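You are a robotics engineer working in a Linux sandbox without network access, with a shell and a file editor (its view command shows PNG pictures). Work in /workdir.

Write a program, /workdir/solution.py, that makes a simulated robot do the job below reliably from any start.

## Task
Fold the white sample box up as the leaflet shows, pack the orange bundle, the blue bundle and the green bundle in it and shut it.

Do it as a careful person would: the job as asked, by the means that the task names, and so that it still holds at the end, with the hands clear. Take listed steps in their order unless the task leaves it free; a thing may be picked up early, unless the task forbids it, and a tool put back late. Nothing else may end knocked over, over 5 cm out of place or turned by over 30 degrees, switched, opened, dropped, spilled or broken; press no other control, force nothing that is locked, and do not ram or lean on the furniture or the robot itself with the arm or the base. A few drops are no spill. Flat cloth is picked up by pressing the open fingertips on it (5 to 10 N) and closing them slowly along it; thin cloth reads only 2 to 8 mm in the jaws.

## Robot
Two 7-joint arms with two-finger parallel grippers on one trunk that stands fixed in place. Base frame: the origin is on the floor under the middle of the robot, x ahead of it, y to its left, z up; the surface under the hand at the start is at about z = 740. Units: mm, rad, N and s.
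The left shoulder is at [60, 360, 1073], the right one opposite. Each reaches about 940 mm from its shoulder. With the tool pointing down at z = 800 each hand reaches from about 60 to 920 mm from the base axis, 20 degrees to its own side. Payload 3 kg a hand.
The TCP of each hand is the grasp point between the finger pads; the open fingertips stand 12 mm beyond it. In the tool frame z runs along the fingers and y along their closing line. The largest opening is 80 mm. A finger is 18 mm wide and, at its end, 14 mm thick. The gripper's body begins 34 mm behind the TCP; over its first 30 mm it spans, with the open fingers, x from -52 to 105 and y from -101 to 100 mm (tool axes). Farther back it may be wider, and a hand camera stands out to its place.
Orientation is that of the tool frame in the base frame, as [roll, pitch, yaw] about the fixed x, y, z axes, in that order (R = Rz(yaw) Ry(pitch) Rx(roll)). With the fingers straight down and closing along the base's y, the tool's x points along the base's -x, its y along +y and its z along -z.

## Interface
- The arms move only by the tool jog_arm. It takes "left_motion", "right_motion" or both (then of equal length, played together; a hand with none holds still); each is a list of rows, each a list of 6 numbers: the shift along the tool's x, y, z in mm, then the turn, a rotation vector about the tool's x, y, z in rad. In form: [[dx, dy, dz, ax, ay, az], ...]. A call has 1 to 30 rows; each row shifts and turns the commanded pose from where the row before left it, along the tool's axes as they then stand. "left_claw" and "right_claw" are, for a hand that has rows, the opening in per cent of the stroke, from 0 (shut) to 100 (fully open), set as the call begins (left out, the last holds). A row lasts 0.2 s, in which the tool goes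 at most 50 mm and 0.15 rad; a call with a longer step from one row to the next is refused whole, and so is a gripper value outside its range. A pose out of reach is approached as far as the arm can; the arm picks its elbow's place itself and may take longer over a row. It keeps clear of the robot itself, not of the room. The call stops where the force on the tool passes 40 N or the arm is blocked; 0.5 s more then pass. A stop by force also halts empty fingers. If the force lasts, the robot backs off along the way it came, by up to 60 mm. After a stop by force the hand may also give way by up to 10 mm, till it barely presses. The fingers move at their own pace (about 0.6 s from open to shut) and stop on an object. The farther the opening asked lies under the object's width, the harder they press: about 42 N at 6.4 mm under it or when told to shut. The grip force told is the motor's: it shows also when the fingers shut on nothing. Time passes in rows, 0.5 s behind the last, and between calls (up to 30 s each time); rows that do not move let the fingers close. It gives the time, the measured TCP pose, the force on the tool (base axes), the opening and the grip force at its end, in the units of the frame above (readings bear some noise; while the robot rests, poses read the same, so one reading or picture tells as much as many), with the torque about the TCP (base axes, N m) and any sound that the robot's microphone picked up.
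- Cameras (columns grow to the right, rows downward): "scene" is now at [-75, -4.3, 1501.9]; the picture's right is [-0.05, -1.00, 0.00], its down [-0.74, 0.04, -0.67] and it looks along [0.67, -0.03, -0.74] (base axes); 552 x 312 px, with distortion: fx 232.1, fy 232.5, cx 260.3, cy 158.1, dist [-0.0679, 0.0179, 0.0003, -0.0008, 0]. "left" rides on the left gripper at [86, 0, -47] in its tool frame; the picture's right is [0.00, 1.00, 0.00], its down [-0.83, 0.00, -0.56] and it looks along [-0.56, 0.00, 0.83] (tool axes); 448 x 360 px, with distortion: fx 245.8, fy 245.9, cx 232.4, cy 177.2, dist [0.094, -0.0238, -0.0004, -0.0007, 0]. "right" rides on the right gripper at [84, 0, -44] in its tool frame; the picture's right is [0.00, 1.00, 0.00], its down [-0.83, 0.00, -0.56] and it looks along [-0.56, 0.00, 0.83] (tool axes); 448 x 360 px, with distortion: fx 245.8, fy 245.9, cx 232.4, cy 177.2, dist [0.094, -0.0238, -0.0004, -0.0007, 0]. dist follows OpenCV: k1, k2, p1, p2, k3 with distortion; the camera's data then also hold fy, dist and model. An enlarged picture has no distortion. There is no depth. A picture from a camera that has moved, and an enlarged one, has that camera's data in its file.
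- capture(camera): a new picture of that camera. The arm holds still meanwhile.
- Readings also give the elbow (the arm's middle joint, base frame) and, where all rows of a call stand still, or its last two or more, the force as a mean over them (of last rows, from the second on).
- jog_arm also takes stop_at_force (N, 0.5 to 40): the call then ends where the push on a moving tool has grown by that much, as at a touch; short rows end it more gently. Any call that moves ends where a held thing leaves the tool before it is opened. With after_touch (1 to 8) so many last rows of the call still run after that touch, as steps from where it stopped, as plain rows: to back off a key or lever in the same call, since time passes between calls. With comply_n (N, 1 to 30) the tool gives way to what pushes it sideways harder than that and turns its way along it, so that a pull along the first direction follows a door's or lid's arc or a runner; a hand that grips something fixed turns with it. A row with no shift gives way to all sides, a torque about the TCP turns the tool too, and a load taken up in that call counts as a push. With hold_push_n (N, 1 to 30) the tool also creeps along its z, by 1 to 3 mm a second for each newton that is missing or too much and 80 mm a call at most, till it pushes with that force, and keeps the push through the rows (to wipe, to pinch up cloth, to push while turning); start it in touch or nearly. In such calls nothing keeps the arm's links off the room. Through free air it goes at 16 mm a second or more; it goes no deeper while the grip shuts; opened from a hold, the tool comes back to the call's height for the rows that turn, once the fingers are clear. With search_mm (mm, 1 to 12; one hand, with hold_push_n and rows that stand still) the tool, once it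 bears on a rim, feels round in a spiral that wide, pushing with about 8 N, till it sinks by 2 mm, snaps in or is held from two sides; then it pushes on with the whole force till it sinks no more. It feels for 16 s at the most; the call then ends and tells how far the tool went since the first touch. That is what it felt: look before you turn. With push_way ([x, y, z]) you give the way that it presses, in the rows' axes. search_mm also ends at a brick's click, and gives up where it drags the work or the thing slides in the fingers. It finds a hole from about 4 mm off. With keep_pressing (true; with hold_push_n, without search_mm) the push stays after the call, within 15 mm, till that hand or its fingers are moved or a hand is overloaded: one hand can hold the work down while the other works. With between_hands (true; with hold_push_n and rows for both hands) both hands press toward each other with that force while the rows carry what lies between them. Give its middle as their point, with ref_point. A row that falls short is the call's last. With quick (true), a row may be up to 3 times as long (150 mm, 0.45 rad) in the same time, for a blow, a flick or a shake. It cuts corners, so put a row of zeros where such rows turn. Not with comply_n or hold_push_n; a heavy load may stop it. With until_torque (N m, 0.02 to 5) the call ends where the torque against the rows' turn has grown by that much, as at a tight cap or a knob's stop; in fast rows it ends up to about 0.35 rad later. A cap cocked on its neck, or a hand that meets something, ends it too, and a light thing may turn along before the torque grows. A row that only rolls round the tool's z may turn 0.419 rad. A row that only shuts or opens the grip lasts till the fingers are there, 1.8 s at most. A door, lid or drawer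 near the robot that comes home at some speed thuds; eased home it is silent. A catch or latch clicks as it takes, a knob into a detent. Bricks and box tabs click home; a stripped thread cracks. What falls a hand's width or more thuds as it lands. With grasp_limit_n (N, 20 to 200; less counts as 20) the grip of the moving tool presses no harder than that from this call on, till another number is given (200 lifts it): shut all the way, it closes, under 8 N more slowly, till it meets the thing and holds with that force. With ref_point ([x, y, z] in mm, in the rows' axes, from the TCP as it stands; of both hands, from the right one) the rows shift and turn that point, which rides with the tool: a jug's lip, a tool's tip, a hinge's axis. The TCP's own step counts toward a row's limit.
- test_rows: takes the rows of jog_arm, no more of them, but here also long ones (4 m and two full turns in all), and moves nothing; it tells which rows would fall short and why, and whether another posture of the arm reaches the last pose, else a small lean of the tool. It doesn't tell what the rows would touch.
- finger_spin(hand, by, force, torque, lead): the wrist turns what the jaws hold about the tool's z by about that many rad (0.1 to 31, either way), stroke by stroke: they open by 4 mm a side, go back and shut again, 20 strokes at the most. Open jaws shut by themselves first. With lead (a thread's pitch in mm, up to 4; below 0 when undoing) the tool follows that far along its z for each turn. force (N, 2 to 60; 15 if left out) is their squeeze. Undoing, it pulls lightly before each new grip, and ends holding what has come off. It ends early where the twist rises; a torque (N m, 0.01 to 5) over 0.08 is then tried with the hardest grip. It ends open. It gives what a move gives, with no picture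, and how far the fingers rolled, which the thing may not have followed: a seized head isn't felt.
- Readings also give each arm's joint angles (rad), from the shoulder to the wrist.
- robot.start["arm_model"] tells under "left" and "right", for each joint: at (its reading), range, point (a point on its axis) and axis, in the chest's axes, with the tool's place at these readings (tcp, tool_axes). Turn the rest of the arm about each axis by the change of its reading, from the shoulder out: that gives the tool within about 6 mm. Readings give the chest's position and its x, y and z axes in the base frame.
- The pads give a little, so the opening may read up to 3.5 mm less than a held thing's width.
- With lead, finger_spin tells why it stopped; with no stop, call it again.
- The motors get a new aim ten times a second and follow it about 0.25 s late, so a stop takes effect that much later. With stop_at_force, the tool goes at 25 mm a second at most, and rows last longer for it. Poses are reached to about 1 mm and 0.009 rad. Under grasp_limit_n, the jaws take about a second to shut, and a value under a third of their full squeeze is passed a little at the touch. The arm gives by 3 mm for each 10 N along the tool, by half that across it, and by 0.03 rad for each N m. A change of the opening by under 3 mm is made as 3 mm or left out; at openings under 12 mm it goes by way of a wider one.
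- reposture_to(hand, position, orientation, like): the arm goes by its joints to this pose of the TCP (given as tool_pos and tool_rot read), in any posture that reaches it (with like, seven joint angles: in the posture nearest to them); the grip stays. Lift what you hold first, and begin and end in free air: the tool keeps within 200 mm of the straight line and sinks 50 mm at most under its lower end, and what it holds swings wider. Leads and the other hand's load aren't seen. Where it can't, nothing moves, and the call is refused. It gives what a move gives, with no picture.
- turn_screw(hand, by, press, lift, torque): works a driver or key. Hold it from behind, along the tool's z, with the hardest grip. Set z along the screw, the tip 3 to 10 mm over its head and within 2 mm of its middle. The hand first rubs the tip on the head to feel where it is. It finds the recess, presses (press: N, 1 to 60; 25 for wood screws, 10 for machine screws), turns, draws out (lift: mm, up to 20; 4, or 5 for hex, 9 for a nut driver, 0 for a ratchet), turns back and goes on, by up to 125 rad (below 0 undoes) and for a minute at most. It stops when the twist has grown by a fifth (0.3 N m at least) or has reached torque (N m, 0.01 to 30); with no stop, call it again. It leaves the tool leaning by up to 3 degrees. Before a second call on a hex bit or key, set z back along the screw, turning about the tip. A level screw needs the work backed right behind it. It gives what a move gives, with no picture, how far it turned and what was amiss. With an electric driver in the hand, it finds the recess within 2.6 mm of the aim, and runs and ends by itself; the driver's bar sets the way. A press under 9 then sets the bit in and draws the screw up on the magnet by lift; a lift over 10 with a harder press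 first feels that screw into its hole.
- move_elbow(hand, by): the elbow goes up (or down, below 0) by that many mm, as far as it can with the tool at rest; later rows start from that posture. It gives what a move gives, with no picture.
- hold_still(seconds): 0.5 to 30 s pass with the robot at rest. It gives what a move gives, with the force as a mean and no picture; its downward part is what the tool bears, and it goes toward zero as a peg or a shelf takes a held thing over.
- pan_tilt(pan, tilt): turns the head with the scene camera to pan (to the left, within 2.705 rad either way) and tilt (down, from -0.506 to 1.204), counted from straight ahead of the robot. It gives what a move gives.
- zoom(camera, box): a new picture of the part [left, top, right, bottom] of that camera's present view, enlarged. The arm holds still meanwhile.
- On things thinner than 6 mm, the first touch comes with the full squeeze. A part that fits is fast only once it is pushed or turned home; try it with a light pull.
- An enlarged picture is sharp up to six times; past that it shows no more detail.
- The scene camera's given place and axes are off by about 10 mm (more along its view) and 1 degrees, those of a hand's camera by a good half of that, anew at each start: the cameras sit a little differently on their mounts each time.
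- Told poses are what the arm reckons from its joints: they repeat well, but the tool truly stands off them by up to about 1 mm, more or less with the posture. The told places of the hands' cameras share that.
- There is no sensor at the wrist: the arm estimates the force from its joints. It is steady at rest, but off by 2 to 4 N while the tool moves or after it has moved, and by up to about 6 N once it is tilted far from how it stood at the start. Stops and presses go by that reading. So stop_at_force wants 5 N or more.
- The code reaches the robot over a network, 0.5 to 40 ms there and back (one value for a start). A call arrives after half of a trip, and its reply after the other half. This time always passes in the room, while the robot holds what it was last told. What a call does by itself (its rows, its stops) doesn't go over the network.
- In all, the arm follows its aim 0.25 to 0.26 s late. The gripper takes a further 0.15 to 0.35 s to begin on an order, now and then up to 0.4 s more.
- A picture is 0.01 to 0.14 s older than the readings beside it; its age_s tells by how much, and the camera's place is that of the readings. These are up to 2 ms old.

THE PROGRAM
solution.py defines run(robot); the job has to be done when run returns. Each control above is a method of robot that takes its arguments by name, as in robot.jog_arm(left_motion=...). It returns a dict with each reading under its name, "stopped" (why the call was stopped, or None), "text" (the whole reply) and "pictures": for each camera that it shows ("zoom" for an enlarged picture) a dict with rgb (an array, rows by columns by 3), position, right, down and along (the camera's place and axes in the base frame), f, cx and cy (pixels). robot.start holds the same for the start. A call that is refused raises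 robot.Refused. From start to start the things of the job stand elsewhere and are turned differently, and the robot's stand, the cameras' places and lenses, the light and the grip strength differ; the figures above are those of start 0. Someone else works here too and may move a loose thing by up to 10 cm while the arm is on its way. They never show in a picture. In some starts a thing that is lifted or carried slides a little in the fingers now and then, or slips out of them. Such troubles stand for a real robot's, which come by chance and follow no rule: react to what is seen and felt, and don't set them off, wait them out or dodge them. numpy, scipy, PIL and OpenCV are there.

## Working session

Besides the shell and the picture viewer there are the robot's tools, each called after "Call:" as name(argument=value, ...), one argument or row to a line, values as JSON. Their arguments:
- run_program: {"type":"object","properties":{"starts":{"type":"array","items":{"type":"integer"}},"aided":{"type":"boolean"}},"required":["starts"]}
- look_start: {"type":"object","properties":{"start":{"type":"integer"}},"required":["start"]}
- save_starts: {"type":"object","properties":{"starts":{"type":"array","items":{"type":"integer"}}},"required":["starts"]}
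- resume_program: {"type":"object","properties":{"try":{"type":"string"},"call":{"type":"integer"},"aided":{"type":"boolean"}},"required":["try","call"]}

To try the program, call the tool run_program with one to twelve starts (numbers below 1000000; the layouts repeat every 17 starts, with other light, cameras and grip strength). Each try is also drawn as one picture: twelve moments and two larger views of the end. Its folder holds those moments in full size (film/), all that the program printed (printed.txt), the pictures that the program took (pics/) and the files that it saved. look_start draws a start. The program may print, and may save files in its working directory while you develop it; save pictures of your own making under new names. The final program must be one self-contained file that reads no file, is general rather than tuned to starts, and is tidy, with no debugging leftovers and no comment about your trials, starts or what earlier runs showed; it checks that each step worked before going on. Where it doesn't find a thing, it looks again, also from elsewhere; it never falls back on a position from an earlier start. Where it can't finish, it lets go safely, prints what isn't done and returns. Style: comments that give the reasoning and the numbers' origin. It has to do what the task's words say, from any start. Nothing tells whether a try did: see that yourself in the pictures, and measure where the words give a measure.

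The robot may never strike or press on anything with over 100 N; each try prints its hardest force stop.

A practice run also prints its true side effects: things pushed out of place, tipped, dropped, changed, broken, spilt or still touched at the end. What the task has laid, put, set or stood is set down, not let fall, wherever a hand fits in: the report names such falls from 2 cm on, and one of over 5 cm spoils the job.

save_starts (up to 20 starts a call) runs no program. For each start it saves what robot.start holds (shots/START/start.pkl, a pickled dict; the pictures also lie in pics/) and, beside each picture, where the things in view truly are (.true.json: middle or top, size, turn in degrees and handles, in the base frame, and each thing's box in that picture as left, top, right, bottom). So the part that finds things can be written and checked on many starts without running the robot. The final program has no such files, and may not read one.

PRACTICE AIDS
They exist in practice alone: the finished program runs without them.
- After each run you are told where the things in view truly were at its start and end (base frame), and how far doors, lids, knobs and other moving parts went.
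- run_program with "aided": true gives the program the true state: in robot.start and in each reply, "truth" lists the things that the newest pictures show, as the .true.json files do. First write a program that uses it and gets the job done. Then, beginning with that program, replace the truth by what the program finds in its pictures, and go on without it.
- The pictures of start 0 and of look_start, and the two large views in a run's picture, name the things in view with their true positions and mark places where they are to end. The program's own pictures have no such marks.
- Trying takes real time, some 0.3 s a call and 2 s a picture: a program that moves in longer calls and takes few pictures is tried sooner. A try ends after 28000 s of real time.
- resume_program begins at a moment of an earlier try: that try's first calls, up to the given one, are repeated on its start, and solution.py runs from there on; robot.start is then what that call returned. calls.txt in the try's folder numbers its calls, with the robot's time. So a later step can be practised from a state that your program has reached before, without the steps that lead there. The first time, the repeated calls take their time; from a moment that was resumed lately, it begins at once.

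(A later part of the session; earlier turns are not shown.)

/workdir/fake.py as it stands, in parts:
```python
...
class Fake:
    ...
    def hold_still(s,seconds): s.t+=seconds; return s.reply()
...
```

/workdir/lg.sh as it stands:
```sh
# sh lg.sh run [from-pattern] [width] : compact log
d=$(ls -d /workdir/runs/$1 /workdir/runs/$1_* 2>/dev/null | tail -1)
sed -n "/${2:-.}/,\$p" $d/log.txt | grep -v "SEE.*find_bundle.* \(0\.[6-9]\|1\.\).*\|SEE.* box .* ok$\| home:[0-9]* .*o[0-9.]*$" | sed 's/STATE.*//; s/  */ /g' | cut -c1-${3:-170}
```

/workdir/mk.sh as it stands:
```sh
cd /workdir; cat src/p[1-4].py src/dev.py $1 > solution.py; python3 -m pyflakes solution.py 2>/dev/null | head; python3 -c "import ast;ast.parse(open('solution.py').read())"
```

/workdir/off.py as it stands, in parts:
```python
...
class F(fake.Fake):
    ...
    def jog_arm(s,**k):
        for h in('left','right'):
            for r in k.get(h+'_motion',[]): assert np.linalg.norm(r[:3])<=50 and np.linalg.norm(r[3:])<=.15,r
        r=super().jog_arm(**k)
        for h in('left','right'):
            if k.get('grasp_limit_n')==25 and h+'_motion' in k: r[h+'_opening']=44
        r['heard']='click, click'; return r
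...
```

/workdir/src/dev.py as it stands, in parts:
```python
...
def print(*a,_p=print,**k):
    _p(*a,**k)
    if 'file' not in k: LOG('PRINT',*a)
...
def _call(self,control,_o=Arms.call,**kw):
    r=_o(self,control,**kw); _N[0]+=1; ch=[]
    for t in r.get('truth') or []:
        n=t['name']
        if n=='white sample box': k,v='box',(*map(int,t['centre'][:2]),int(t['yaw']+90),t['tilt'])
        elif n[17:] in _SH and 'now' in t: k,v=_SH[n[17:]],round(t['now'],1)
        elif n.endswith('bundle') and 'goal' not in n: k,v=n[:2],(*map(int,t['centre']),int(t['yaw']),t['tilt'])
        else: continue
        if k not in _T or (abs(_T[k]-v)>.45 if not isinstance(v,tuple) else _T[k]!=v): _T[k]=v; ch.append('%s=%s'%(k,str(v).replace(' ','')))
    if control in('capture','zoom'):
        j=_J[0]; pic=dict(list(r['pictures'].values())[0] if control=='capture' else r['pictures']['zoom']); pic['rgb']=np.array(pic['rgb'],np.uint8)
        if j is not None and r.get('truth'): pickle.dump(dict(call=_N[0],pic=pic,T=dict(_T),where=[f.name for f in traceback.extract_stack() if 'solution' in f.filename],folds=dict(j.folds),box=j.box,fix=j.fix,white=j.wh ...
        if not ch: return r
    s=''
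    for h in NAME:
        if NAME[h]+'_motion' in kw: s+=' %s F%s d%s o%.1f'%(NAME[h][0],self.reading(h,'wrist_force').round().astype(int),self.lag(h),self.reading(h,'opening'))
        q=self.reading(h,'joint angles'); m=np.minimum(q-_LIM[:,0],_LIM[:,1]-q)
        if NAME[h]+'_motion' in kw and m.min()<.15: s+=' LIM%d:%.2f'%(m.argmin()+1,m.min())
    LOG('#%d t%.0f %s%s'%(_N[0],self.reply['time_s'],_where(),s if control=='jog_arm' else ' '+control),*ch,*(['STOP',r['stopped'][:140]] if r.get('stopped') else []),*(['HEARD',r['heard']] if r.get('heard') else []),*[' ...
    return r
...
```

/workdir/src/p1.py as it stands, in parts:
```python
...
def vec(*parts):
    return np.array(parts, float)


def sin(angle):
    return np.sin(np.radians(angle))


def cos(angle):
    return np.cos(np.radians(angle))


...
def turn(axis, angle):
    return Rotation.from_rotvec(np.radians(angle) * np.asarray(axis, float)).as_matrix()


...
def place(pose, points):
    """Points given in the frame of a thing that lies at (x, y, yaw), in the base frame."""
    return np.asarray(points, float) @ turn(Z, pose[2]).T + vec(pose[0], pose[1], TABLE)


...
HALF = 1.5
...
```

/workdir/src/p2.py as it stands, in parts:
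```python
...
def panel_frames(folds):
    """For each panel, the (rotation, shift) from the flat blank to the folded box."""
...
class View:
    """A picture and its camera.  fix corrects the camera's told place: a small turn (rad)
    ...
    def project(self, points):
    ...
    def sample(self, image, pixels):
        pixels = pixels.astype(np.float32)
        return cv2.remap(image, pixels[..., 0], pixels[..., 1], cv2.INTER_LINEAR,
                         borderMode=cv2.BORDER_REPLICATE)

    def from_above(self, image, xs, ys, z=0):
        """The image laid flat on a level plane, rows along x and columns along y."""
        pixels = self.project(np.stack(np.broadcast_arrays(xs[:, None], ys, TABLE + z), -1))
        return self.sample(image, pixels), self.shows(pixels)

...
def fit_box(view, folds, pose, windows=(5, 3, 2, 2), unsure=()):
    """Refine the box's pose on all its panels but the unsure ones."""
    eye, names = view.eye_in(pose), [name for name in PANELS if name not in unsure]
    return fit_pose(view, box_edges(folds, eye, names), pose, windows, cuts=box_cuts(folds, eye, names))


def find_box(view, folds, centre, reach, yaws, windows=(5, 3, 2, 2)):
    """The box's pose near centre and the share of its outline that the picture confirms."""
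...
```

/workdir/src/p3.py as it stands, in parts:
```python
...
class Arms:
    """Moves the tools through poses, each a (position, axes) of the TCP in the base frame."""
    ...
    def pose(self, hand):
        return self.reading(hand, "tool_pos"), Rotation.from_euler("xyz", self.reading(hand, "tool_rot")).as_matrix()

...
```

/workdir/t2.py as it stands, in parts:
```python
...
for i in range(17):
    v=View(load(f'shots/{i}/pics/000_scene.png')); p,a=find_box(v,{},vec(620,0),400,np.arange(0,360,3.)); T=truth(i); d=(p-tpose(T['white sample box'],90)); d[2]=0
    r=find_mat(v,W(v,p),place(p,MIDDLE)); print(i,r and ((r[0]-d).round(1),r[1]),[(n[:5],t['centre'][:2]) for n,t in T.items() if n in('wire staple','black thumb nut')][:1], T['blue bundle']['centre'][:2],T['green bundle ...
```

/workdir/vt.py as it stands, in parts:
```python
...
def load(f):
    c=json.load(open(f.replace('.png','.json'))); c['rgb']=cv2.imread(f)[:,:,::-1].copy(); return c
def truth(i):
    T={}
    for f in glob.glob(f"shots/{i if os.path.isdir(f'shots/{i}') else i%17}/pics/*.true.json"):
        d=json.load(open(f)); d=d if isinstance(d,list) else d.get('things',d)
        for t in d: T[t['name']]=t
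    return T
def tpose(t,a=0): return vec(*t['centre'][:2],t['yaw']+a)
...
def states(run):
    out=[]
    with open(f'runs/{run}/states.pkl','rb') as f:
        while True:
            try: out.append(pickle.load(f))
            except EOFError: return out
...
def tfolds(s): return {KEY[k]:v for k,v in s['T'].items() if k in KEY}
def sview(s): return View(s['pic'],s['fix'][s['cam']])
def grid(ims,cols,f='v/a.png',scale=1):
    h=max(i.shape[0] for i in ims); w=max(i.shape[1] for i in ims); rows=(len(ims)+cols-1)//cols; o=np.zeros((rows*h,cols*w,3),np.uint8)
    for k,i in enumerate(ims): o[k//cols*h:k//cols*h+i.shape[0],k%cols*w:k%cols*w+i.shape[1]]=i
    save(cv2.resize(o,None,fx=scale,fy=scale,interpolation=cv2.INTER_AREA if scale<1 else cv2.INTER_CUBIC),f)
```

View /workdir/v/a.png

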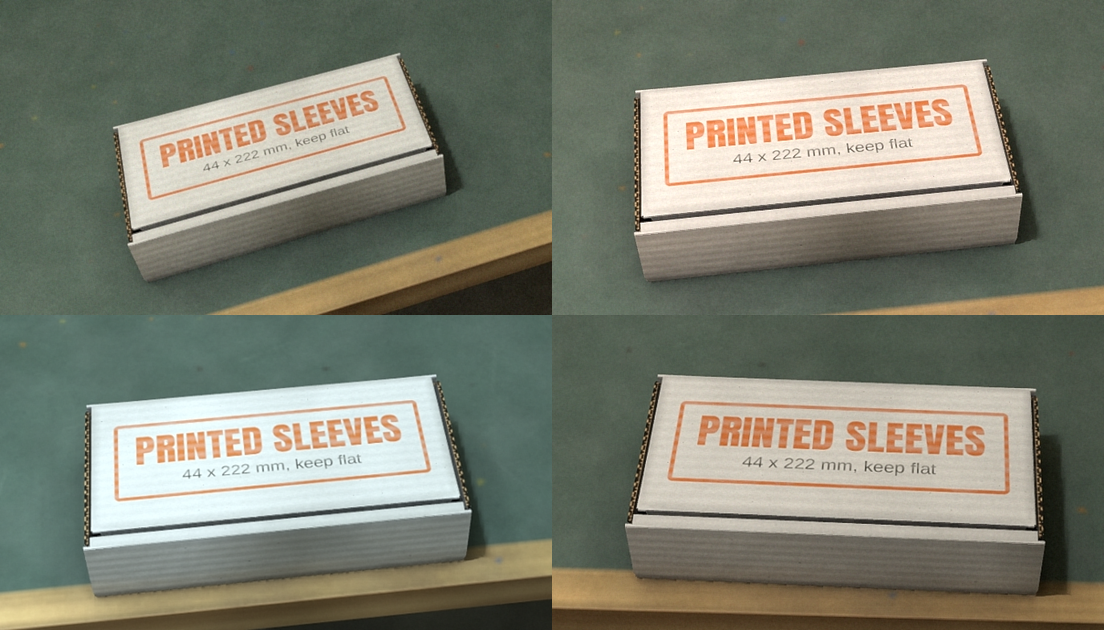

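```bash
cd /workdir && sh lg.sh 046_start5 "STAGE fold_sides" 190 | sed -n '1,22p'; echo; sh lg.sh 046_start1 "STAGE fold_lid" 190 | grep -A16 -m1 "lift_tuck"; echo; grep -B6 -A3 "box has been moved" runs/046_start5/log.txt | cut -c1-170; cat > /tmp/a.py <<'E'
exec(open('vt.py').read())
ims=[]
for i in (1,2,5,13):
    s=states(f'046_start{i}')[-1]; v=sview(s); F=tfolds(s); tb=vec(*s['T']['box'][:3])
    p,sh=fit_box(v,F,tb+.5,unsure=['lid','tuck']); print(p,tb,sh)
    R,t=panel_frames(F)['lid']; us=np.arange(105,240,.5); vs=np.arange(-135,135,.5)
    P=np.stack(np.broadcast_arrays(us[:,None],vs,-HALF),-1)@R.T+t
    px=v.project(place(p,P)); b=v.sample(v.brown,px); ims.append(v.sample(v.rgb,px).astype(np.uint8))
    from scipy.signal import find_peaks
    a=b[:,80:-80].mean(1); print(' u',us[find_peaks(a,prominence=.25)[0]]); a=b[80:190].mean(0); print(' v',vs[find_peaks(a,prominence=.4)[0]])
E
python3 /tmp/a.py
```

```text
STAGE fold_sides call 30 
#37 t50 lift_flap:1010 l F[ 1 -2 -3] d[-0.3 -0. -0.9] o0.0 r F[0 2 2] d[ 0.5 -0.1 -0.1] o70.0
#38 t52 hold_down:871 r F[-1 0 9] d[ 1.6 -0.5 2.9] o70.0
#39 t53 hold_down:873 r F[-9 -3 31] d[ 1.6 -0.4 2.7] o70.0
#41 t55 lift_flap:1014 l F[ 1 -1 -2] d[-0. 0.4 -0.9] o0.0
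#42 t56 lift_flap:1017 l F[ 2 0 -2] d[-1.8 8.8 0.9] o9.8 box=(583,-171,22,0) STOP stopped in row 4 (left hand): the force on the tool passed its limit at 40 N (the readings are from after th
PRINT While trying to fold a side up: stopped in row 4 (left hand): the force on the tool passed its limit at 40 N (the readings are from after the stop); the commanded pose is now the measu
#43 t59 let_go:612 l F[2 0 0] d[-0.4 -0.4 -0.2] o25.5 box=(587,-179,22,0)
#44 t60 let_go:613 l F[ 1 0 -2] d[-0.5 -0.2 -1. ] o25.5
#45 t62 let_go:614 l F[ 1 -2 -1] d[-0.3 -0.1 -0.1] o25.5
#46 t64 let_go:612 r F[1 0 3] d[ 0. -0.1 0.1] o80.1
#47 t65 let_go:613 r F[1 0 2] d[-0.4 0.4 -1.2] o80.1
#48 t66 let_go:614 r F[0 3 1] d[-0.4 0.1 0.2] o80.1
 SEE measure:809 fit_folds LS 0.0(0.0) LB 0.0(0.0) 0.94
#58 t77 lift_flap:1010 l F[ 2 0 -2] d[0. 0.8 1.1] o0.0 r F[1 0 2] d[0.4 0.1 0.7] o70.0
#59 t79 hold_down:871 r F[-2 1 9] d[0.9 0.3 3. ] o70.0
#60 t80 hold_down:873 r F[-9 -3 31] d[0.9 0.4 2.8] o70.0
#62 t82 lift_flap:1014 l F[ 2 0 -2] d[-1. 0.3 1.7] o0.0
#63 t84 lift_flap:1017 l F[-3 10 2] d[-1.3 3.5 1.8] o0.0
#64 t86 lift_flap:1018 l F[-1 8 2] d[-0.3 2.4 3.1] o0.0 LS=55.1
#65 t88 lift_flap:1021 l F[-2 11 12] d[-0.8 2.7 7.8] o0.0 LS=144.8 LF=-19.3 LB=-19.3
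#66 t97 lift_flap:1022 hold_still box=(588,-179,22,0) LS=152.3 LF=-50.0 LB=-50.0

#263 t438 lift_tuck:1201 l F[ 1 -1 -1] d[-0.5 -0.7 1.2] o80.1 r F[0 1 2] d[ 0.2 -0.3 -0. ] o0.0
#264 t440 hold_down:871 l F[0 0 6] d[-0.1 0.3 3.4] o80.1
#265 t441 hold_down:873 l F[-10 8 30] d[0.1 0.1 3.2] o80.1 box=(532,-96,0,0)
#267 t443 lift_tuck:1205 r F[2 1 2] d[0.6 0.1 8.7] o0.0 STOP stopped in row 1 (right hand): the force on the tool changed by as much as was asked; the commanded pose now lies on the row's li
PRINT While trying to fold the tuck: stopped in row 1 (right hand): the force on the tool changed by as much as was asked; the commanded pose now lies on the row's line, as far along as the 
#268 t444 let_go:612 l F[-10 7 30] d[0. 0. 0.] o80.1
#269 t446 let_go:613 l F[-1 0 0] d[ -0.6 0.5 -16.9] o80.1
#270 t447 let_go:614 l F[ 1 0 -2] d[ 0. -0.6 -0.5] o80.1
#271 t449 let_go:612 r F[3 1 0] d[-0.9 0.4 0.1] o15.9
#272 t451 let_go:613 r F[3 1 2] d[-0.5 -0.6 0.4] o15.9
#273 t452 let_go:614 r F[1 0 0] d[0.8 0.7 0.7] o15.9
 SEE measure:809 fit_folds TK 0.0(-0.0) 0.93
 SEE look_at_bundles:826 find_bundle blue [ 599.2 -364.9 180.3] 0.58
#284 t462 lift_tuck:1201 l F[ 0 0 -2] d[ 1.9 1.9 -3.2] o80.1 r F[2 1 2] d[-0.4 -0.1 -0.9] o0.0
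#285 t462 lift_tuck:1201 l F[-1 0 -2] d[-0.1 0.5 0.1] o80.1
#286 t465 hold_down:871 l F[-3 1 6] d[ 0.6 -0.1 3.4] o80.1
#287 t466 hold_down:873 l F[-10 7 29] d[ 0.8 -0.2 3.2] o80.1

  SEE bundle_near:817 find_bundle green [680.3 180.7  -0.6] 0.88
  SEE look_at_box box [ 530.5 -154.4   -0.5] 0.63 err [-0.   0.1 -0.5] ok
#286 t474 lift_tuck:1201 l F[ 2 -2 -2] d[ 0.1 -0.2 -0.5] o79.8 r F[1 1 1] d[ 0.8 -1.3 -0.4] o0.0
#287 t476 hold_down:871 l F[-3  0  4] d[ 1.3 -0.3  3.3] o79.8 box=(530,-155,-1,0)
#288 t477 hold_down:873 l F[ -3 -11  26] d[-0.8 -5.   3.4] o79.8 box=(529,-159,-1,0) SHORT left row 3 (row 3: the arm is stretched; short by 0.0 mm and 0.0 rad)
  SEE confirm_box box [ 530.1 -159.3   -0.7] 0.53 err [0.6 0.2 0.3] ok
PRINT While trying to fold the tuck: the box has been moved
#290 t479 let_go:612 l F[ -2 -11  26] d[ 0.   0.  -0.1] o79.8
#291 t480 let_go:613 l F[ 1  0 -2] d[  1.    5.4 -19.5] o79.8 box=(529,-159,0,0)
#292 t481 let_go:614 l F[ 1 -1 -3] d[ 0.1 -0.2 -0.2] o79.8
[532.95 -40.22   0.  ] [534. -39.   0.] 0.4788732394366197
 u [137.  150.5 202.5]
 v [-106.  106.]
[528.32 -40.36   0.38] [529. -40.   0.] 0.40119760479041916
 u [137.5 151.  203.5]
 v [-125.5 -105.5  106.   124. ]
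[526.42 -40.44   0.04] [527. -40.   0.] 0.4057142857142857
 u [137.5 151.  203.5]
 v [-105.5  106. ]
[528.27  43.07  -1.2 ] [529.  44.  -1.] 0.3872832369942196
 u [136.5 149.5 201.5]
 v [-106.  106.  126.]
```

```bash
cd /workdir && cat > /tmp/a.py <<'E'
exec(open('vt.py').read())
S=states('046_start1'); s=[s for s in S if s['call']==266][0]; s2=[s for s in S if s['cam']=='scene'][0]
print([ (t['name'],t['centre'],t.get('size'),t.get('yaw'),t.get('tilt')) for t in truth(1).values() if 'leaf' in t['name'] or 'card' in t['name'] or 'sheet' in t['name']])
hs=[q for q in S if q['cam']!='scene']
grid([s['pic']['rgb'],s2['pic']['rgb'],hs[2]['pic']['rgb'],hs[6]['pic']['rgb']],2)
E
python3 /tmp/a.py; sed -n '41,43p' runs/046_start5/calls.txt | cut -c1-400
```

```text
[]
41 55.3 s jog_arm
42 56.4 s jog_arm
43 59.1 s jog_arm
```

View /workdir/v/a.png

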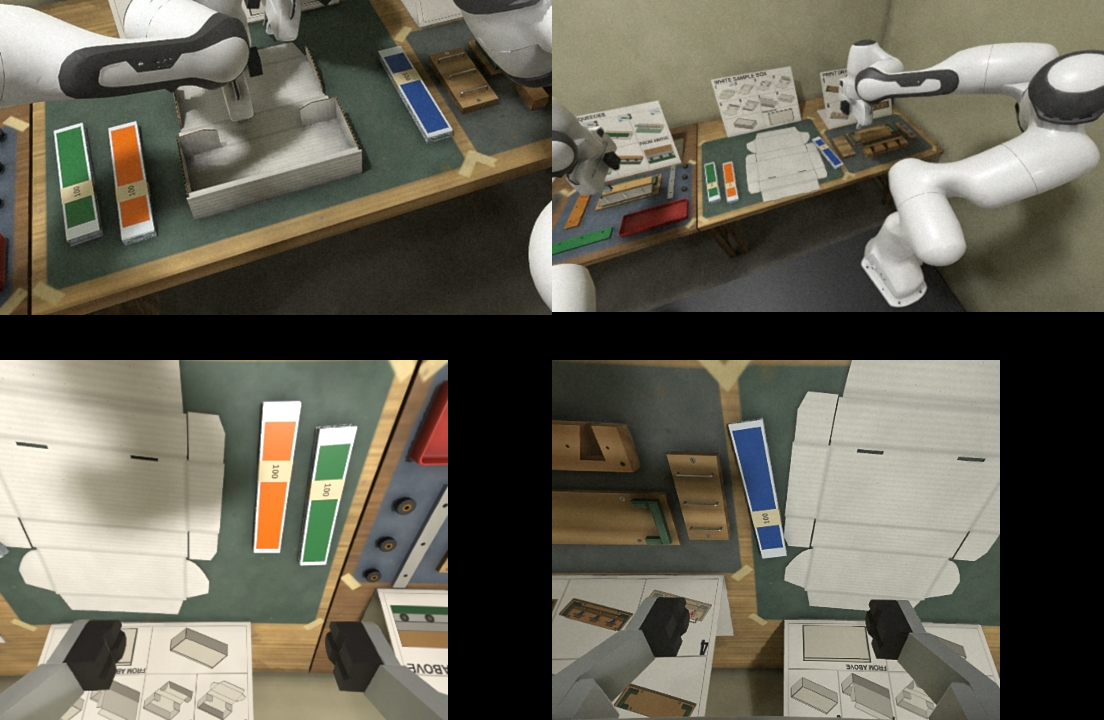

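```bash
cd /workdir && cat > /tmp/a.py <<'E'
exec(open('vt.py').read())
S=states('044_start2'); fix=S[-1]['fix']['scene']
v=View(load('runs/044_start2/pics/005_scene.png'),fix)
px=np.array([(385,214),(566,199),(362,70),(560,59)])/2-.25
def P(q):
    x,y,yaw,w,h,lean=q
    return place((x,y,yaw),[(0,w/2,0),(0,-w/2,0),(h*sin(lean),w/2,h*cos(lean)),(h*sin(lean),-w/2,h*cos(lean))])
r=least_squares(lambda q:(v.project(P(q))-px).ravel(),[900,-60,0,400,300,20]); print(r.x,r.fun)
ims=[]
for i in range(17):
    w=View(load(f'shots/{i}/pics/000_scene.png')); tp=tpose(truth(i)['white sample box'],90)
    p,_=find_box(w,{},vec(620,0),400,np.arange(0,360,3.),(8,6,5)); d=p-tp
    m={0:(473,-22),1:(424,-72),2:(424,-72),3:(473,-72),4:(424,-22),5:(473,-122),6:(424,-22),7:(424,-72),8:(424,-22),9:(473,28),10:(473,78),11:(424,-72),12:(473,78),13:(473,78),14:(424,-72),15:(424,-72),16:(473,28)}[i]
    im=w.from_above(w.rgb,np.arange(400,560,2.)+m[0]+d[0],np.arange(-330,330,2.)+m[1]+d[1])[0].astype(np.uint8)[::-1,::-1].copy()
    cv2.putText(im,str(i),(2,75),0,.5,(255,255,0)); ims.append(im)
grid(ims,3)
E
python3 /tmp/a.py
```

```text
[902.87 -59.29   1.94 417.   300.17  28.83] [-0.46  0.39 -0.27 -0.32  0.46  0.05  0.22 -0.13]
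```

View /workdir/v/a.png

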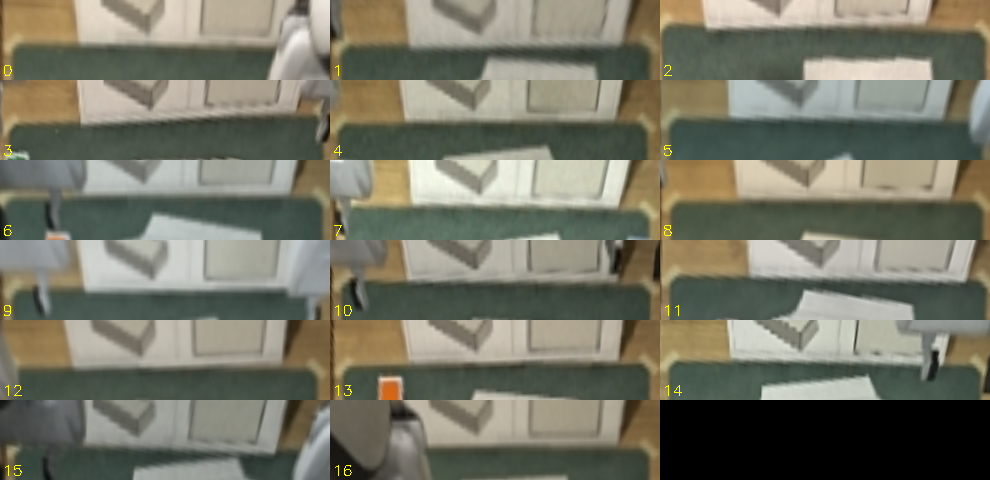

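```bash
cd /workdir; cat > x.py <<'E'
def run(robot):
    a=Arms(robot); h=1
    _p=print
    _p(robot.start['text'][:600])
    R=a.pose(1)[1]
    rows=[[0,0,1.8,0,0,0]]+[[0,-11/3*np.sign((turn(Z,22)@Y)@R[:,1]),0,0,0,0]]*3
    r=robot.jog_arm(left_motion=rows); _p(r['text'][:900])
    r=robot.hold_still(seconds=1); _p(r['left_opening'],r['left_finger_force'])
E
sh mk.sh x.py
```

```text
(no output)
```

Call:
resume_program(
  try="046_start5",
  call=41,
  aided=true,
)

```text
start 5: the program ran to its end; ended at 58 s after 2 calls; force stops 1, the hardest at 40 N; side effects: sample box is still touched; picture: runs/047_start5/film.png
truly, at the start (base frame, mm): white sample box middle [582.0, -170.0, 741.0], turned -68.0 degrees; orange bundle middle [711.0, 88.0, 748.0], turned -170.0 degrees; white sample box inside top [583.0, -169.0, 743.0], turned -68.0 degrees; blue bundle middle [679.0, -400.0, 748.0], turned 2.0 degrees; green bundle middle [680.0, 182.0, 748.0], turned 0.0 degrees; white sample box inner wall middle [445.0, -224.0, 741.0], turned to -0.0 degrees (shut 90.0, open 0.0); white sample box wall top middle [472.0, -214.0, 741.0], turned to -0.0 degrees (shut 90.0, open 0.0); black thumb nut middle [650.0, 258.0, 747.0], turned -90.0 degrees; white sample box front wall middle [500.0, -203.0, 741.0], turned to -0.0 degrees (shut 90.0, open 0.0); white sample box right front ear middle [557.0, -345.0, 741.0], turned to -0.0 degrees (shut 90.0, open 0.0); scrap tray middle [540.0, 360.0, 752.0], turned -90.0 degrees; white sample box left back ear middle [607.0, 4.0, 741.0], turned to 0.0 degrees (shut 90.0, open 0.0); black thumb nut middle [720.0, 258.0, 747.0], turned -90.0 degrees; white sample box left side middle [525.0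, -28.0, 741.0], turned to 0.0 degrees (shut 90.0, open 0.0); white sample box right side middle [638.0, -312.0, 741.0], turned to 0.0 degrees (shut 90.0, open 0.0); white sample box left lid wing middle [691.0, 25.0, 741.0], turned to 0.0 degrees (shut 90.0, open 0.0)
truly, at the end (base frame, mm): white sample box middle [583.0, -171.0, 741.0], turned -68.0 degrees; orange bundle middle [711.0, 88.0, 748.0], turned -170.0 degrees; white sample box inside top [584.0, -171.0, 743.0], turned -68.0 degrees; blue bundle middle [679.0, -400.0, 748.0], turned 2.0 degrees; green bundle middle [680.0, 182.0, 748.0], turned 0.0 degrees; white sample box left side middle [526.0, -29.0, 742.0], turned to 0.0 degrees (shut 90.0, open 0.0); white sample box right side middle [639.0, -314.0, 742.0], turned to 0.0 degrees (shut 90.0, open 0.0); white sample box left back ear middle [607.0, 3.0, 742.0], turned to 0.0 degrees (shut 90.0, open 0.0); white sample box left front ear middle [445.0, -62.0, 742.0], turned to 0.0 degrees (shut 90.0, open 0.0); white sample box right front ear middle [558.0, -346.0, 742.0], turned to 0.0 degrees (shut 90.0, open 0.0); white sample box back wall middle [665.0, -139.0, 741.0], turned to -0.0 degrees (shut 90.0, open 0.0); white sample box front wall middle [501.0, -204.0, 742.0], turned to 0.0 degrees (shut 90.0, open 0.0); white sample box wall top middle [473.0, -215.0, 742.0], turned to 0.0 degrees (shut 90.0, open 0.0); white sample box inner wall middle [446.0, -226.0, 742.0], turned to 0.0 degrees (shut 90.0, open 0.0); white sample box left lid wing middle [692.0, 24.0, 742.0], turned to 0.0 degrees (shut 90.0, open 0.0); white sample box right lid wing middle [797.0, -238.0, 742.0], turned to 0.0 degrees (shut 90.0, open 0.0)
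truly, parts that move: white sample box inner wall turns from 90 (shut) to 0 (open) degrees: -0 at the start, -0 to -0 on the way, 0 at the end; white sample box wall top turns from 90 (shut) to 0 (open) degrees: -0 at the start, -0 to -0 on the way, 0 at the end; white sample box front wall turns from 90 (shut) to 0 (open) degrees: -0 at the start, -0 to -0 on the way, 0 at the end; white sample box right front ear turns from 90 (shut) to 0 (open) degrees: -0 at the start, -0 to -0 on the way, 0 at the end; white sample box left back ear turns from 90 (shut) to 0 (open) degrees: 0 at the start, 0 to 0 on the way, 0 at the end; white sample box left side turns from 90 (shut) to 0 (open) degrees: 0 at the start, 0 to 0 on the way, 0 at the end; white sample box right side turns from 90 (shut) to 0 (open) degrees: 0 at the start, 0 to 0 on the way, 0 at the end; white sample box left lid wing turns from 90 (shut) to 0 (open) degrees: 0 at the start, 0 to 0 on the way, 0 at the end
time_s: 55.3
left_tool_pos: [509.0, 15.4, 752.8]
left_tool_rot: [-3.142, 0.003, -2.761]
left_wrist_force: [1.0, -1.1, -1.8]
left_torque: [-0.02, 0.37, 0.28]
left_opening: 0.0
left_finger_force: 28.1
left_joint angles: [-0.126, 0.85, 0.74, 2.037, -0.984, 0.656, 1.669]
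left_elbow: [343.0, 340.0, 1236.1]
right_tool_pos: [613.1, -244.8, 754.8]
right_tool_rot: [3.141, -0.003, -1.196]
right_wrist_force: [-8.2, -3.1, 31.1]
right_still pressing with: 30
right_torque: [-0.21, 0.27, 0.1]
right_opening: 70.0
right_finger_force: 0.2
right_joint angles: [-0.735, 0.988, 0.92, 2.021, -1.182, 0.805, -1.019]
r
time_s: 56.4
left_tool_pos: [511.3, 13.6, 752.5]
left_tool_rot: [-3.141, 0.001, -2.763]
left_wrist_force: [2.6, -0.4, -2.5]
left_torque: [-0.07, 0.46, 0.16]
left_opening: 9.8
left_finger_force: 0.0
left_joint angles: [-0.124, 0.853, 0.74, 2.03, -0.981, 0.66, 1.663]
left_elbow: [343.0, 339.1, 1235.0]
right_tool_pos: [614.4, -245.5, 755.1]
right_tool_rot: [3.141, -0.003, -1.197]
right_wrist_force: [0.7, -0.3, 6.2]
right_torque: [-0.03, 0.35, -0.14]
right_opening: 70.3
right_finger_force: 0.5
right_joint angles: [-0.735, 0.986, 0.92, 2.019, -1.176, 0.805, -1.021]
right_elbow: [320.1, -506.0, 1206.2]
left joints allow a turn about the tool's z of: [5.411, -1.745]
chest position: [-0.1, 0.1, 1072.8]
chest axes: [[1.0, 0.0, 0.0001], [0.0, 1.0, 0.0], [-0.0001, 0.0, 1.0]]
head pan, tilt: [-0.127, 0.813]
stops so far: 1, the hardest at 40 N
stopped in row 4 (left hand): the force on the tool pass
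0.0 0.0
```

```bash
cd /workdir && cat > x.py <<'E'
def run(robot):
    a=Arms(robot); R=a.pose(1)[1]; sg=-np.sign((turn(Z,22)@Y)@R[:,1]); tot=np.zeros(2)
    def go(rows,tag):
        r=robot.jog_arm(left_motion=[[0,sg*i,d,0,0,0] for i,d in rows]); tot[:]+=np.sum(rows,0)
        print(tag,tot,r['left_tool_pos'],r['left_wrist_force'],r['left_torque'],r['right_wrist_force'],(r['stopped'] or '')[:30])
        return r['stopped']
    for dz in (1.8,3,1.0):
        go([(0,.6)]*3 if dz==1.8 else [(0,dz)],'down')
        for k in range(5):
            if go([(2.2,0)],'in'): return
        go([(-11,0),(0,-dz)],'out')
    for dz in (0.5,1.0,1.4,1.8):
        if go([(0,dz)]+[(11/3,0)]*3,'fast'): return
        go([(-11,0),(0,-dz)],'out')
E
sh mk.sh x.py
```

```text
(no output)
```

Call:
resume_program(
  try="046_start5",
  call=41,
  aided=true,
)

```text
start 5: the program ran to its end; ended at 58 s after 3 calls; force stops 1, the hardest at 40 N; side effects: sample box is still touched; picture: runs/048_start5/film.png
truly, at the start (base frame, mm): white sample box middle [582.0, -170.0, 741.0], turned -68.0 degrees; orange bundle middle [711.0, 88.0, 748.0], turned -170.0 degrees; white sample box inside top [583.0, -169.0, 743.0], turned -68.0 degrees; blue bundle middle [679.0, -400.0, 748.0], turned 2.0 degrees; green bundle middle [680.0, 182.0, 748.0], turned 0.0 degrees; white sample box inner wall middle [445.0, -224.0, 741.0], turned to -0.0 degrees (shut 90.0, open 0.0); white sample box wall top middle [472.0, -214.0, 741.0], turned to -0.0 degrees (shut 90.0, open 0.0); black thumb nut middle [650.0, 258.0, 747.0], turned -90.0 degrees; white sample box front wall middle [500.0, -203.0, 741.0], turned to -0.0 degrees (shut 90.0, open 0.0); white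 sample box right front ear middle [557.0, -345.0, 741.0], turned to -0.0 degrees (shut 90.0, open 0.0); scrap tray middle [540.0, 360.0, 752.0], turned -90.0 degrees; white sample box left back ear middle [607.0, 4.0, 741.0], turned to 0.0 degrees (shut 90.0, open 0.0); black thumb nut middle [720.0, 258.0, 747.0], turned -90.0 degrees; white sample box left side middle [525.0, -28.0, 741.0], turned to 0.0 degrees (shut 90.0, open 0.0); white sample box right side middle [638.0, -312.0, 741.0], turned to 0.0 degrees (shut 90.0, open 0.0); white sample box left lid wing middle [691.0, 25.0, 741.0], turned to 0.0 degrees (shut 90.0, open 0.0)
truly, at the end (base frame, mm): white sample box middle [584.0, -174.0, 741.0], turned -68.0 degrees; orange bundle middle [711.0, 88.0, 748.0], turned -170.0 degrees; white sample box inside top [585.0, -173.0, 743.0], turned -68.0 degrees; blue bundle middle [679.0, -400.0, 748.0], turned 2.0 degrees; green bundle middle [680.0, 182.0, 748.0], turned 0.0 degrees; white sample box left side middle [527.0, -31.0, 742.0], turned to 0.0 degrees (shut 90.0, open 0.0); white sample box right side middle [641.0, -316.0, 742.0], turned to 0.0 degrees (shut 90.0, open 0.0); white sample box left back ear middle [608.0, 1.0, 742.0], turned to 0.0 degrees (shut 90.0, open 0.0); white sample box left front ear middle [446.0, -64.0, 742.0], turned to 0.0 degrees (shut 90.0, open 0.0); white sample box right front ear middle [559.0, -348.0, 742.0], turned to 0.0 degrees (shut 90.0, open 0.0); white sample box back wall middle [666.0, -141.0, 742.0], turned to 0.0 degrees (shut 90.0, open 0.0); white sample box front wall middle [502.0, -206.0, 742.0], turned to 0.0 degrees (shut 90.0, open 0.0); white sample box wall top middle [474.0, -218.0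, 742.0], turned to 0.0 degrees (shut 90.0, open 0.0); white sample box inner wall middle [447.0, -228.0, 742.0], turned to -0.0 degrees (shut 90.0, open 0.0); white sample box left lid wing middle [693.0, 22.0, 742.0], turned to 0.0 degrees (shut 90.0, open 0.0); white sample box lid middle [743.0, -110.0, 741.0], turned to -0.0 degrees (shut 90.0, open 0.0)
truly, parts that move: white sample box inner wall turns from 90 (shut) to 0 (open) degrees: -0 at the start, -0 to -0 on the way, -0 at the end; white sample box wall top turns from 90 (shut) to 0 (open) degrees: -0 at the start, -0 to -0 on the way, 0 at the end; white sample box front wall turns from 90 (shut) to 0 (open) degrees: -0 at the start, -0 to -0 on the way, 0 at the end; white sample box right front ear turns from 90 (shut) to 0 (open) degrees: -0 at the start, -0 to -0 on the way, 0 at the end; white sample box left back ear turns from 90 (shut) to 0 (open) degrees: 0 at the start, 0 to 0 on the way, 0 at the end; white sample box left side turns from 90 (shut) to 0 (open) degrees: 0 at the start, 0 to 0 on the way, 0 at the end; white sample box right side turns from 90 (shut) to 0 (open) degrees: 0 at the start, 0 to 0 on the way, 0 at the end; white sample box left lid wing turns from 90 (shut) to 0 (open) degrees: 0 at the start, 0 to 0 on the way, 0 at the end
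down [0.  1.8] [509.0, 15.5, 752.7] [2.4, -1.1, -0.6] [0.01, 0.3, 0.28] [-8.2, -3.0, 31.0] 
in [2.2 1.8] [509.3, 14.3, 752.4] [-2.7, 3.3, 3.8] [0.02, 0.19, 0.13] [-7.7, -3.0, 30.5] 
in [4.4 1.8] [510.8, 11.3, 752.5] [0.6, -0.1, -4.1] [-0.06, 0.15, 0.14] [1.3, -1.6, 5.9] stopped in row 1 (left hand):
```

```bash
cd /workdir && cat > x.py <<'E'
def run(robot):
    a=Arms(robot); R=a.pose(1)[1]; sg=-np.sign((turn(Z,22)@Y)@R[:,1]); tot=np.zeros(2)
    def go(rows,tag):
        r=robot.jog_arm(left_motion=[[0,sg*i,d,0,0,0] for i,d in rows]); tot[:]+=np.sum(rows,0)
        v=(vec(*r['left_tool_pos'])-vec(582,-170,752))@turn(Z,22)
        if tag: print(tag,tot,v[1:],r['left_wrist_force'],[t['centre'][:2] for t in r['truth'] if t['name']=='white sample box'],(r['stopped'] or '')[:30])
        return r['stopped']
    for dz in (-1,0.3):
        go([(0,dz)],'down')
        for k in range(5):
            if go([(2.2,0)],'in'): return
        go([(-11,0),(0,-dz)],'')
    go([(-12,0)],''); go([(0,.6)]*4,'down far')
    for k in range(12):
        if go([(2,0)],'in'): return
E
sh mk.sh x.py
```

```text
(no output)
```

Call:
resume_program(
  try="046_start5",
  call=41,
  aided=true,
)

```text
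start 5: the program ran to its end; ended at 69 s after 18 calls; force stops 1, the hardest at 40 N; side effects: sample box is still touched; picture: runs/049_start5/film.png
truly, at the start (base frame, mm): white sample box middle [582.0, -170.0, 741.0], turned -68.0 degrees; orange bundle middle [711.0, 88.0, 748.0], turned -170.0 degrees; white sample box inside top [583.0, -169.0, 743.0], turned -68.0 degrees; blue bundle middle [679.0, -400.0, 748.0], turned 2.0 degrees; green bundle middle [680.0, 182.0, 748.0], turned 0.0 degrees; white sample box inner wall middle [445.0, -224.0, 741.0], turned to -0.0 degrees (shut 90.0, open 0.0); white sample box wall top middle [472.0, -214.0, 741.0], turned to -0.0 degrees (shut 90.0, open 0.0); black thumb nut middle [650.0, 258.0, 747.0], turned -90.0 degrees; white sample box front wall middle [500.0, -203.0, 741.0], turned to -0.0 degrees (shut 90.0, open 0.0); white sample box right front ear middle [557.0, -345.0, 741.0], turned to -0.0 degrees (shut 90.0, open 0.0); scrap tray middle [540.0, 360.0, 752.0], turned -90.0 degrees; white sample box left back ear middle [607.0, 4.0, 741.0], turned to 0.0 degrees (shut 90.0, open 0.0); black thumb nut middle [720.0, 258.0, 747.0], turned -90.0 degrees; white sample box left side middle [525.0, -28.0, 741.0], turned to 0.0 degrees (shut 90.0, open 0.0); white sample box right side middle [638.0, -312.0, 741.0], turned to 0.0 degrees (shut 90.0, open 0.0); white sample box left lid wing middle [691.0, 25.0, 741.0], turned to 0.0 degrees (shut 90.0, open 0.0)
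truly, at the end (base frame, mm): white sample box middle [583.0, -170.0, 741.0], turned -68.0 degrees; orange bundle middle [711.0, 88.0, 748.0], turned -170.0 degrees; white sample box inside top [584.0, -169.0, 743.0], turned -68.0 degrees; blue bundle middle [679.0, -400.0, 748.0], turned 2.0 degrees; green bundle middle [680.0, 182.0, 748.0], turned 0.0 degrees; white sample box left side middle [526.0, -27.0, 742.0], turned to 0.7 degrees (shut 90.0, open 0.0); white sample box right side middle [639.0, -312.0, 742.0], turned to 0.0 degrees (shut 90.0, open 0.0); white sample box left front ear middle [445.0, -60.0, 742.0], turned to 0.0 degrees (shut 90.0, open 0.0); white sample box left back ear middle [608.0, 5.0, 742.0], turned to 0.0 degrees (shut 90.0, open 0.0); white sample box right front ear middle [557.0, -344.0, 742.0], turned to 0.0 degrees (shut 90.0, open 0.0); white sample box back wall middle [665.0, -137.0, 741.0], turned to -0.0 degrees (shut 90.0, open 0.0); white sample box front wall middle [500.0, -202.0, 742.0], turned to 0.0 degrees (shut 90.0, open 0.0); white sample box wall top middle [473.0, -213.0, 742.0], turned to -0.0 degrees (shut 90.0, open 0.0); white sample box inner wall middle [445.0, -224.0, 742.0], turned to -0.0 degrees (shut 90.0, open 0.0); white sample box left lid wing middle [693.0, 26.0, 742.0], turned to 0.0 degrees (shut 90.0, open 0.0); white sample box lid middle [742.0, -107.0, 741.0], turned to 0.0 degrees (shut 90.0, open 0.0)
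truly, parts that move: white sample box inner wall turns from 90 (shut) to 0 (open) degrees: -0 at the start, -0 to -0 on the way, -0 at the end; white sample box wall top turns from 90 (shut) to 0 (open) degrees: -0 at the start, -0 to -0 on the way, -0 at the end; white sample box front wall turns from 90 (shut) to 0 (open) degrees: -0 at the start, -0 to -0 on the way, 0 at the end; white sample box right front ear turns from 90 (shut) to 0 (open) degrees: -0 at the start, -0 to -0 on the way, 0 at the end; white sample box left back ear turns from 90 (shut) to 0 (open) degrees: 0 at the start, 0 to 0 on the way, 0 at the end; white sample box left side turns from 90 (shut) to 0 (open) degrees: 0 at the start, 0 to 0.7 on the way, 0.7 at the end; white sample box right side turns from 90 (shut) to 0 (open) degrees: 0 at the start, 0 to 0 on the way, 0 at the end; white sample box left lid wing turns from 90 (shut) to 0 (open) degrees: 0 at the start, 0 to 0 on the way, 0 at the end
down [ 0. -1.] [198.9   2.2] [0.7, -0.8, -2.2] [[582.0, -170.0]] 
in [ 2.2 -1. ] [197.1   2.4] [1.2, -1.6, -3.1] [[582.0, -170.0]] 
in [ 4.4 -1. ] [194.4   2.5] [1.1, -1.0, -3.9] [[582.0, -170.0]] 
in [ 6.6 -1. ] [192.6   2. ] [1.0, -0.7, -4.2] [[582.0, -170.0]] 
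in [ 8.8 -1. ] [192.3   2.2] [-1.8, 4.3, -3.9] [[582.0, -170.0]] 
in [11. -1.] [191.9   2.3] [-3.3, 9.2, -2.0] [[582.0, -170.0]] 
down [0.  0.3] [198.6   0.9] [0.8, -0.7, -3.3] [[582.0, -170.0]] 
in [2.2 0.3] [196.9   0.7] [-0.3, -0.9, -2.7] [[582.0, -170.0]] 
in [4.4 0.3] [194.6   0.9] [0.8, -0.3, -2.6] [[582.0, -170.0]] 
in [6.6 0.3] [192.3   1.3] [0.5, 0.2, -4.3] [[582.0, -170.0]] 
in [8.8 0.3] [192.    0.6] [-1.3, 3.4, -3.9] [[582.0, -170.0]] 
in [11.   0.3] [191.6   0.6] [-4.6, 9.1, -0.7] [[582.0, -170.0]] 
down far [-12.    2.4] [211.1   0.4] [0.9, 3.7, 0.2] [[583.0, -170.0]] 
in [-10.    2.4] [209.9   0.5] [-1.0, 4.3, 1.4] [[583.0, -170.0]] 
in [-8.   2.4] [208.8   1.2] [1.9, 0.8, -3.8] [[583.0, -170.0]] stopped in row 1 (left hand):
```

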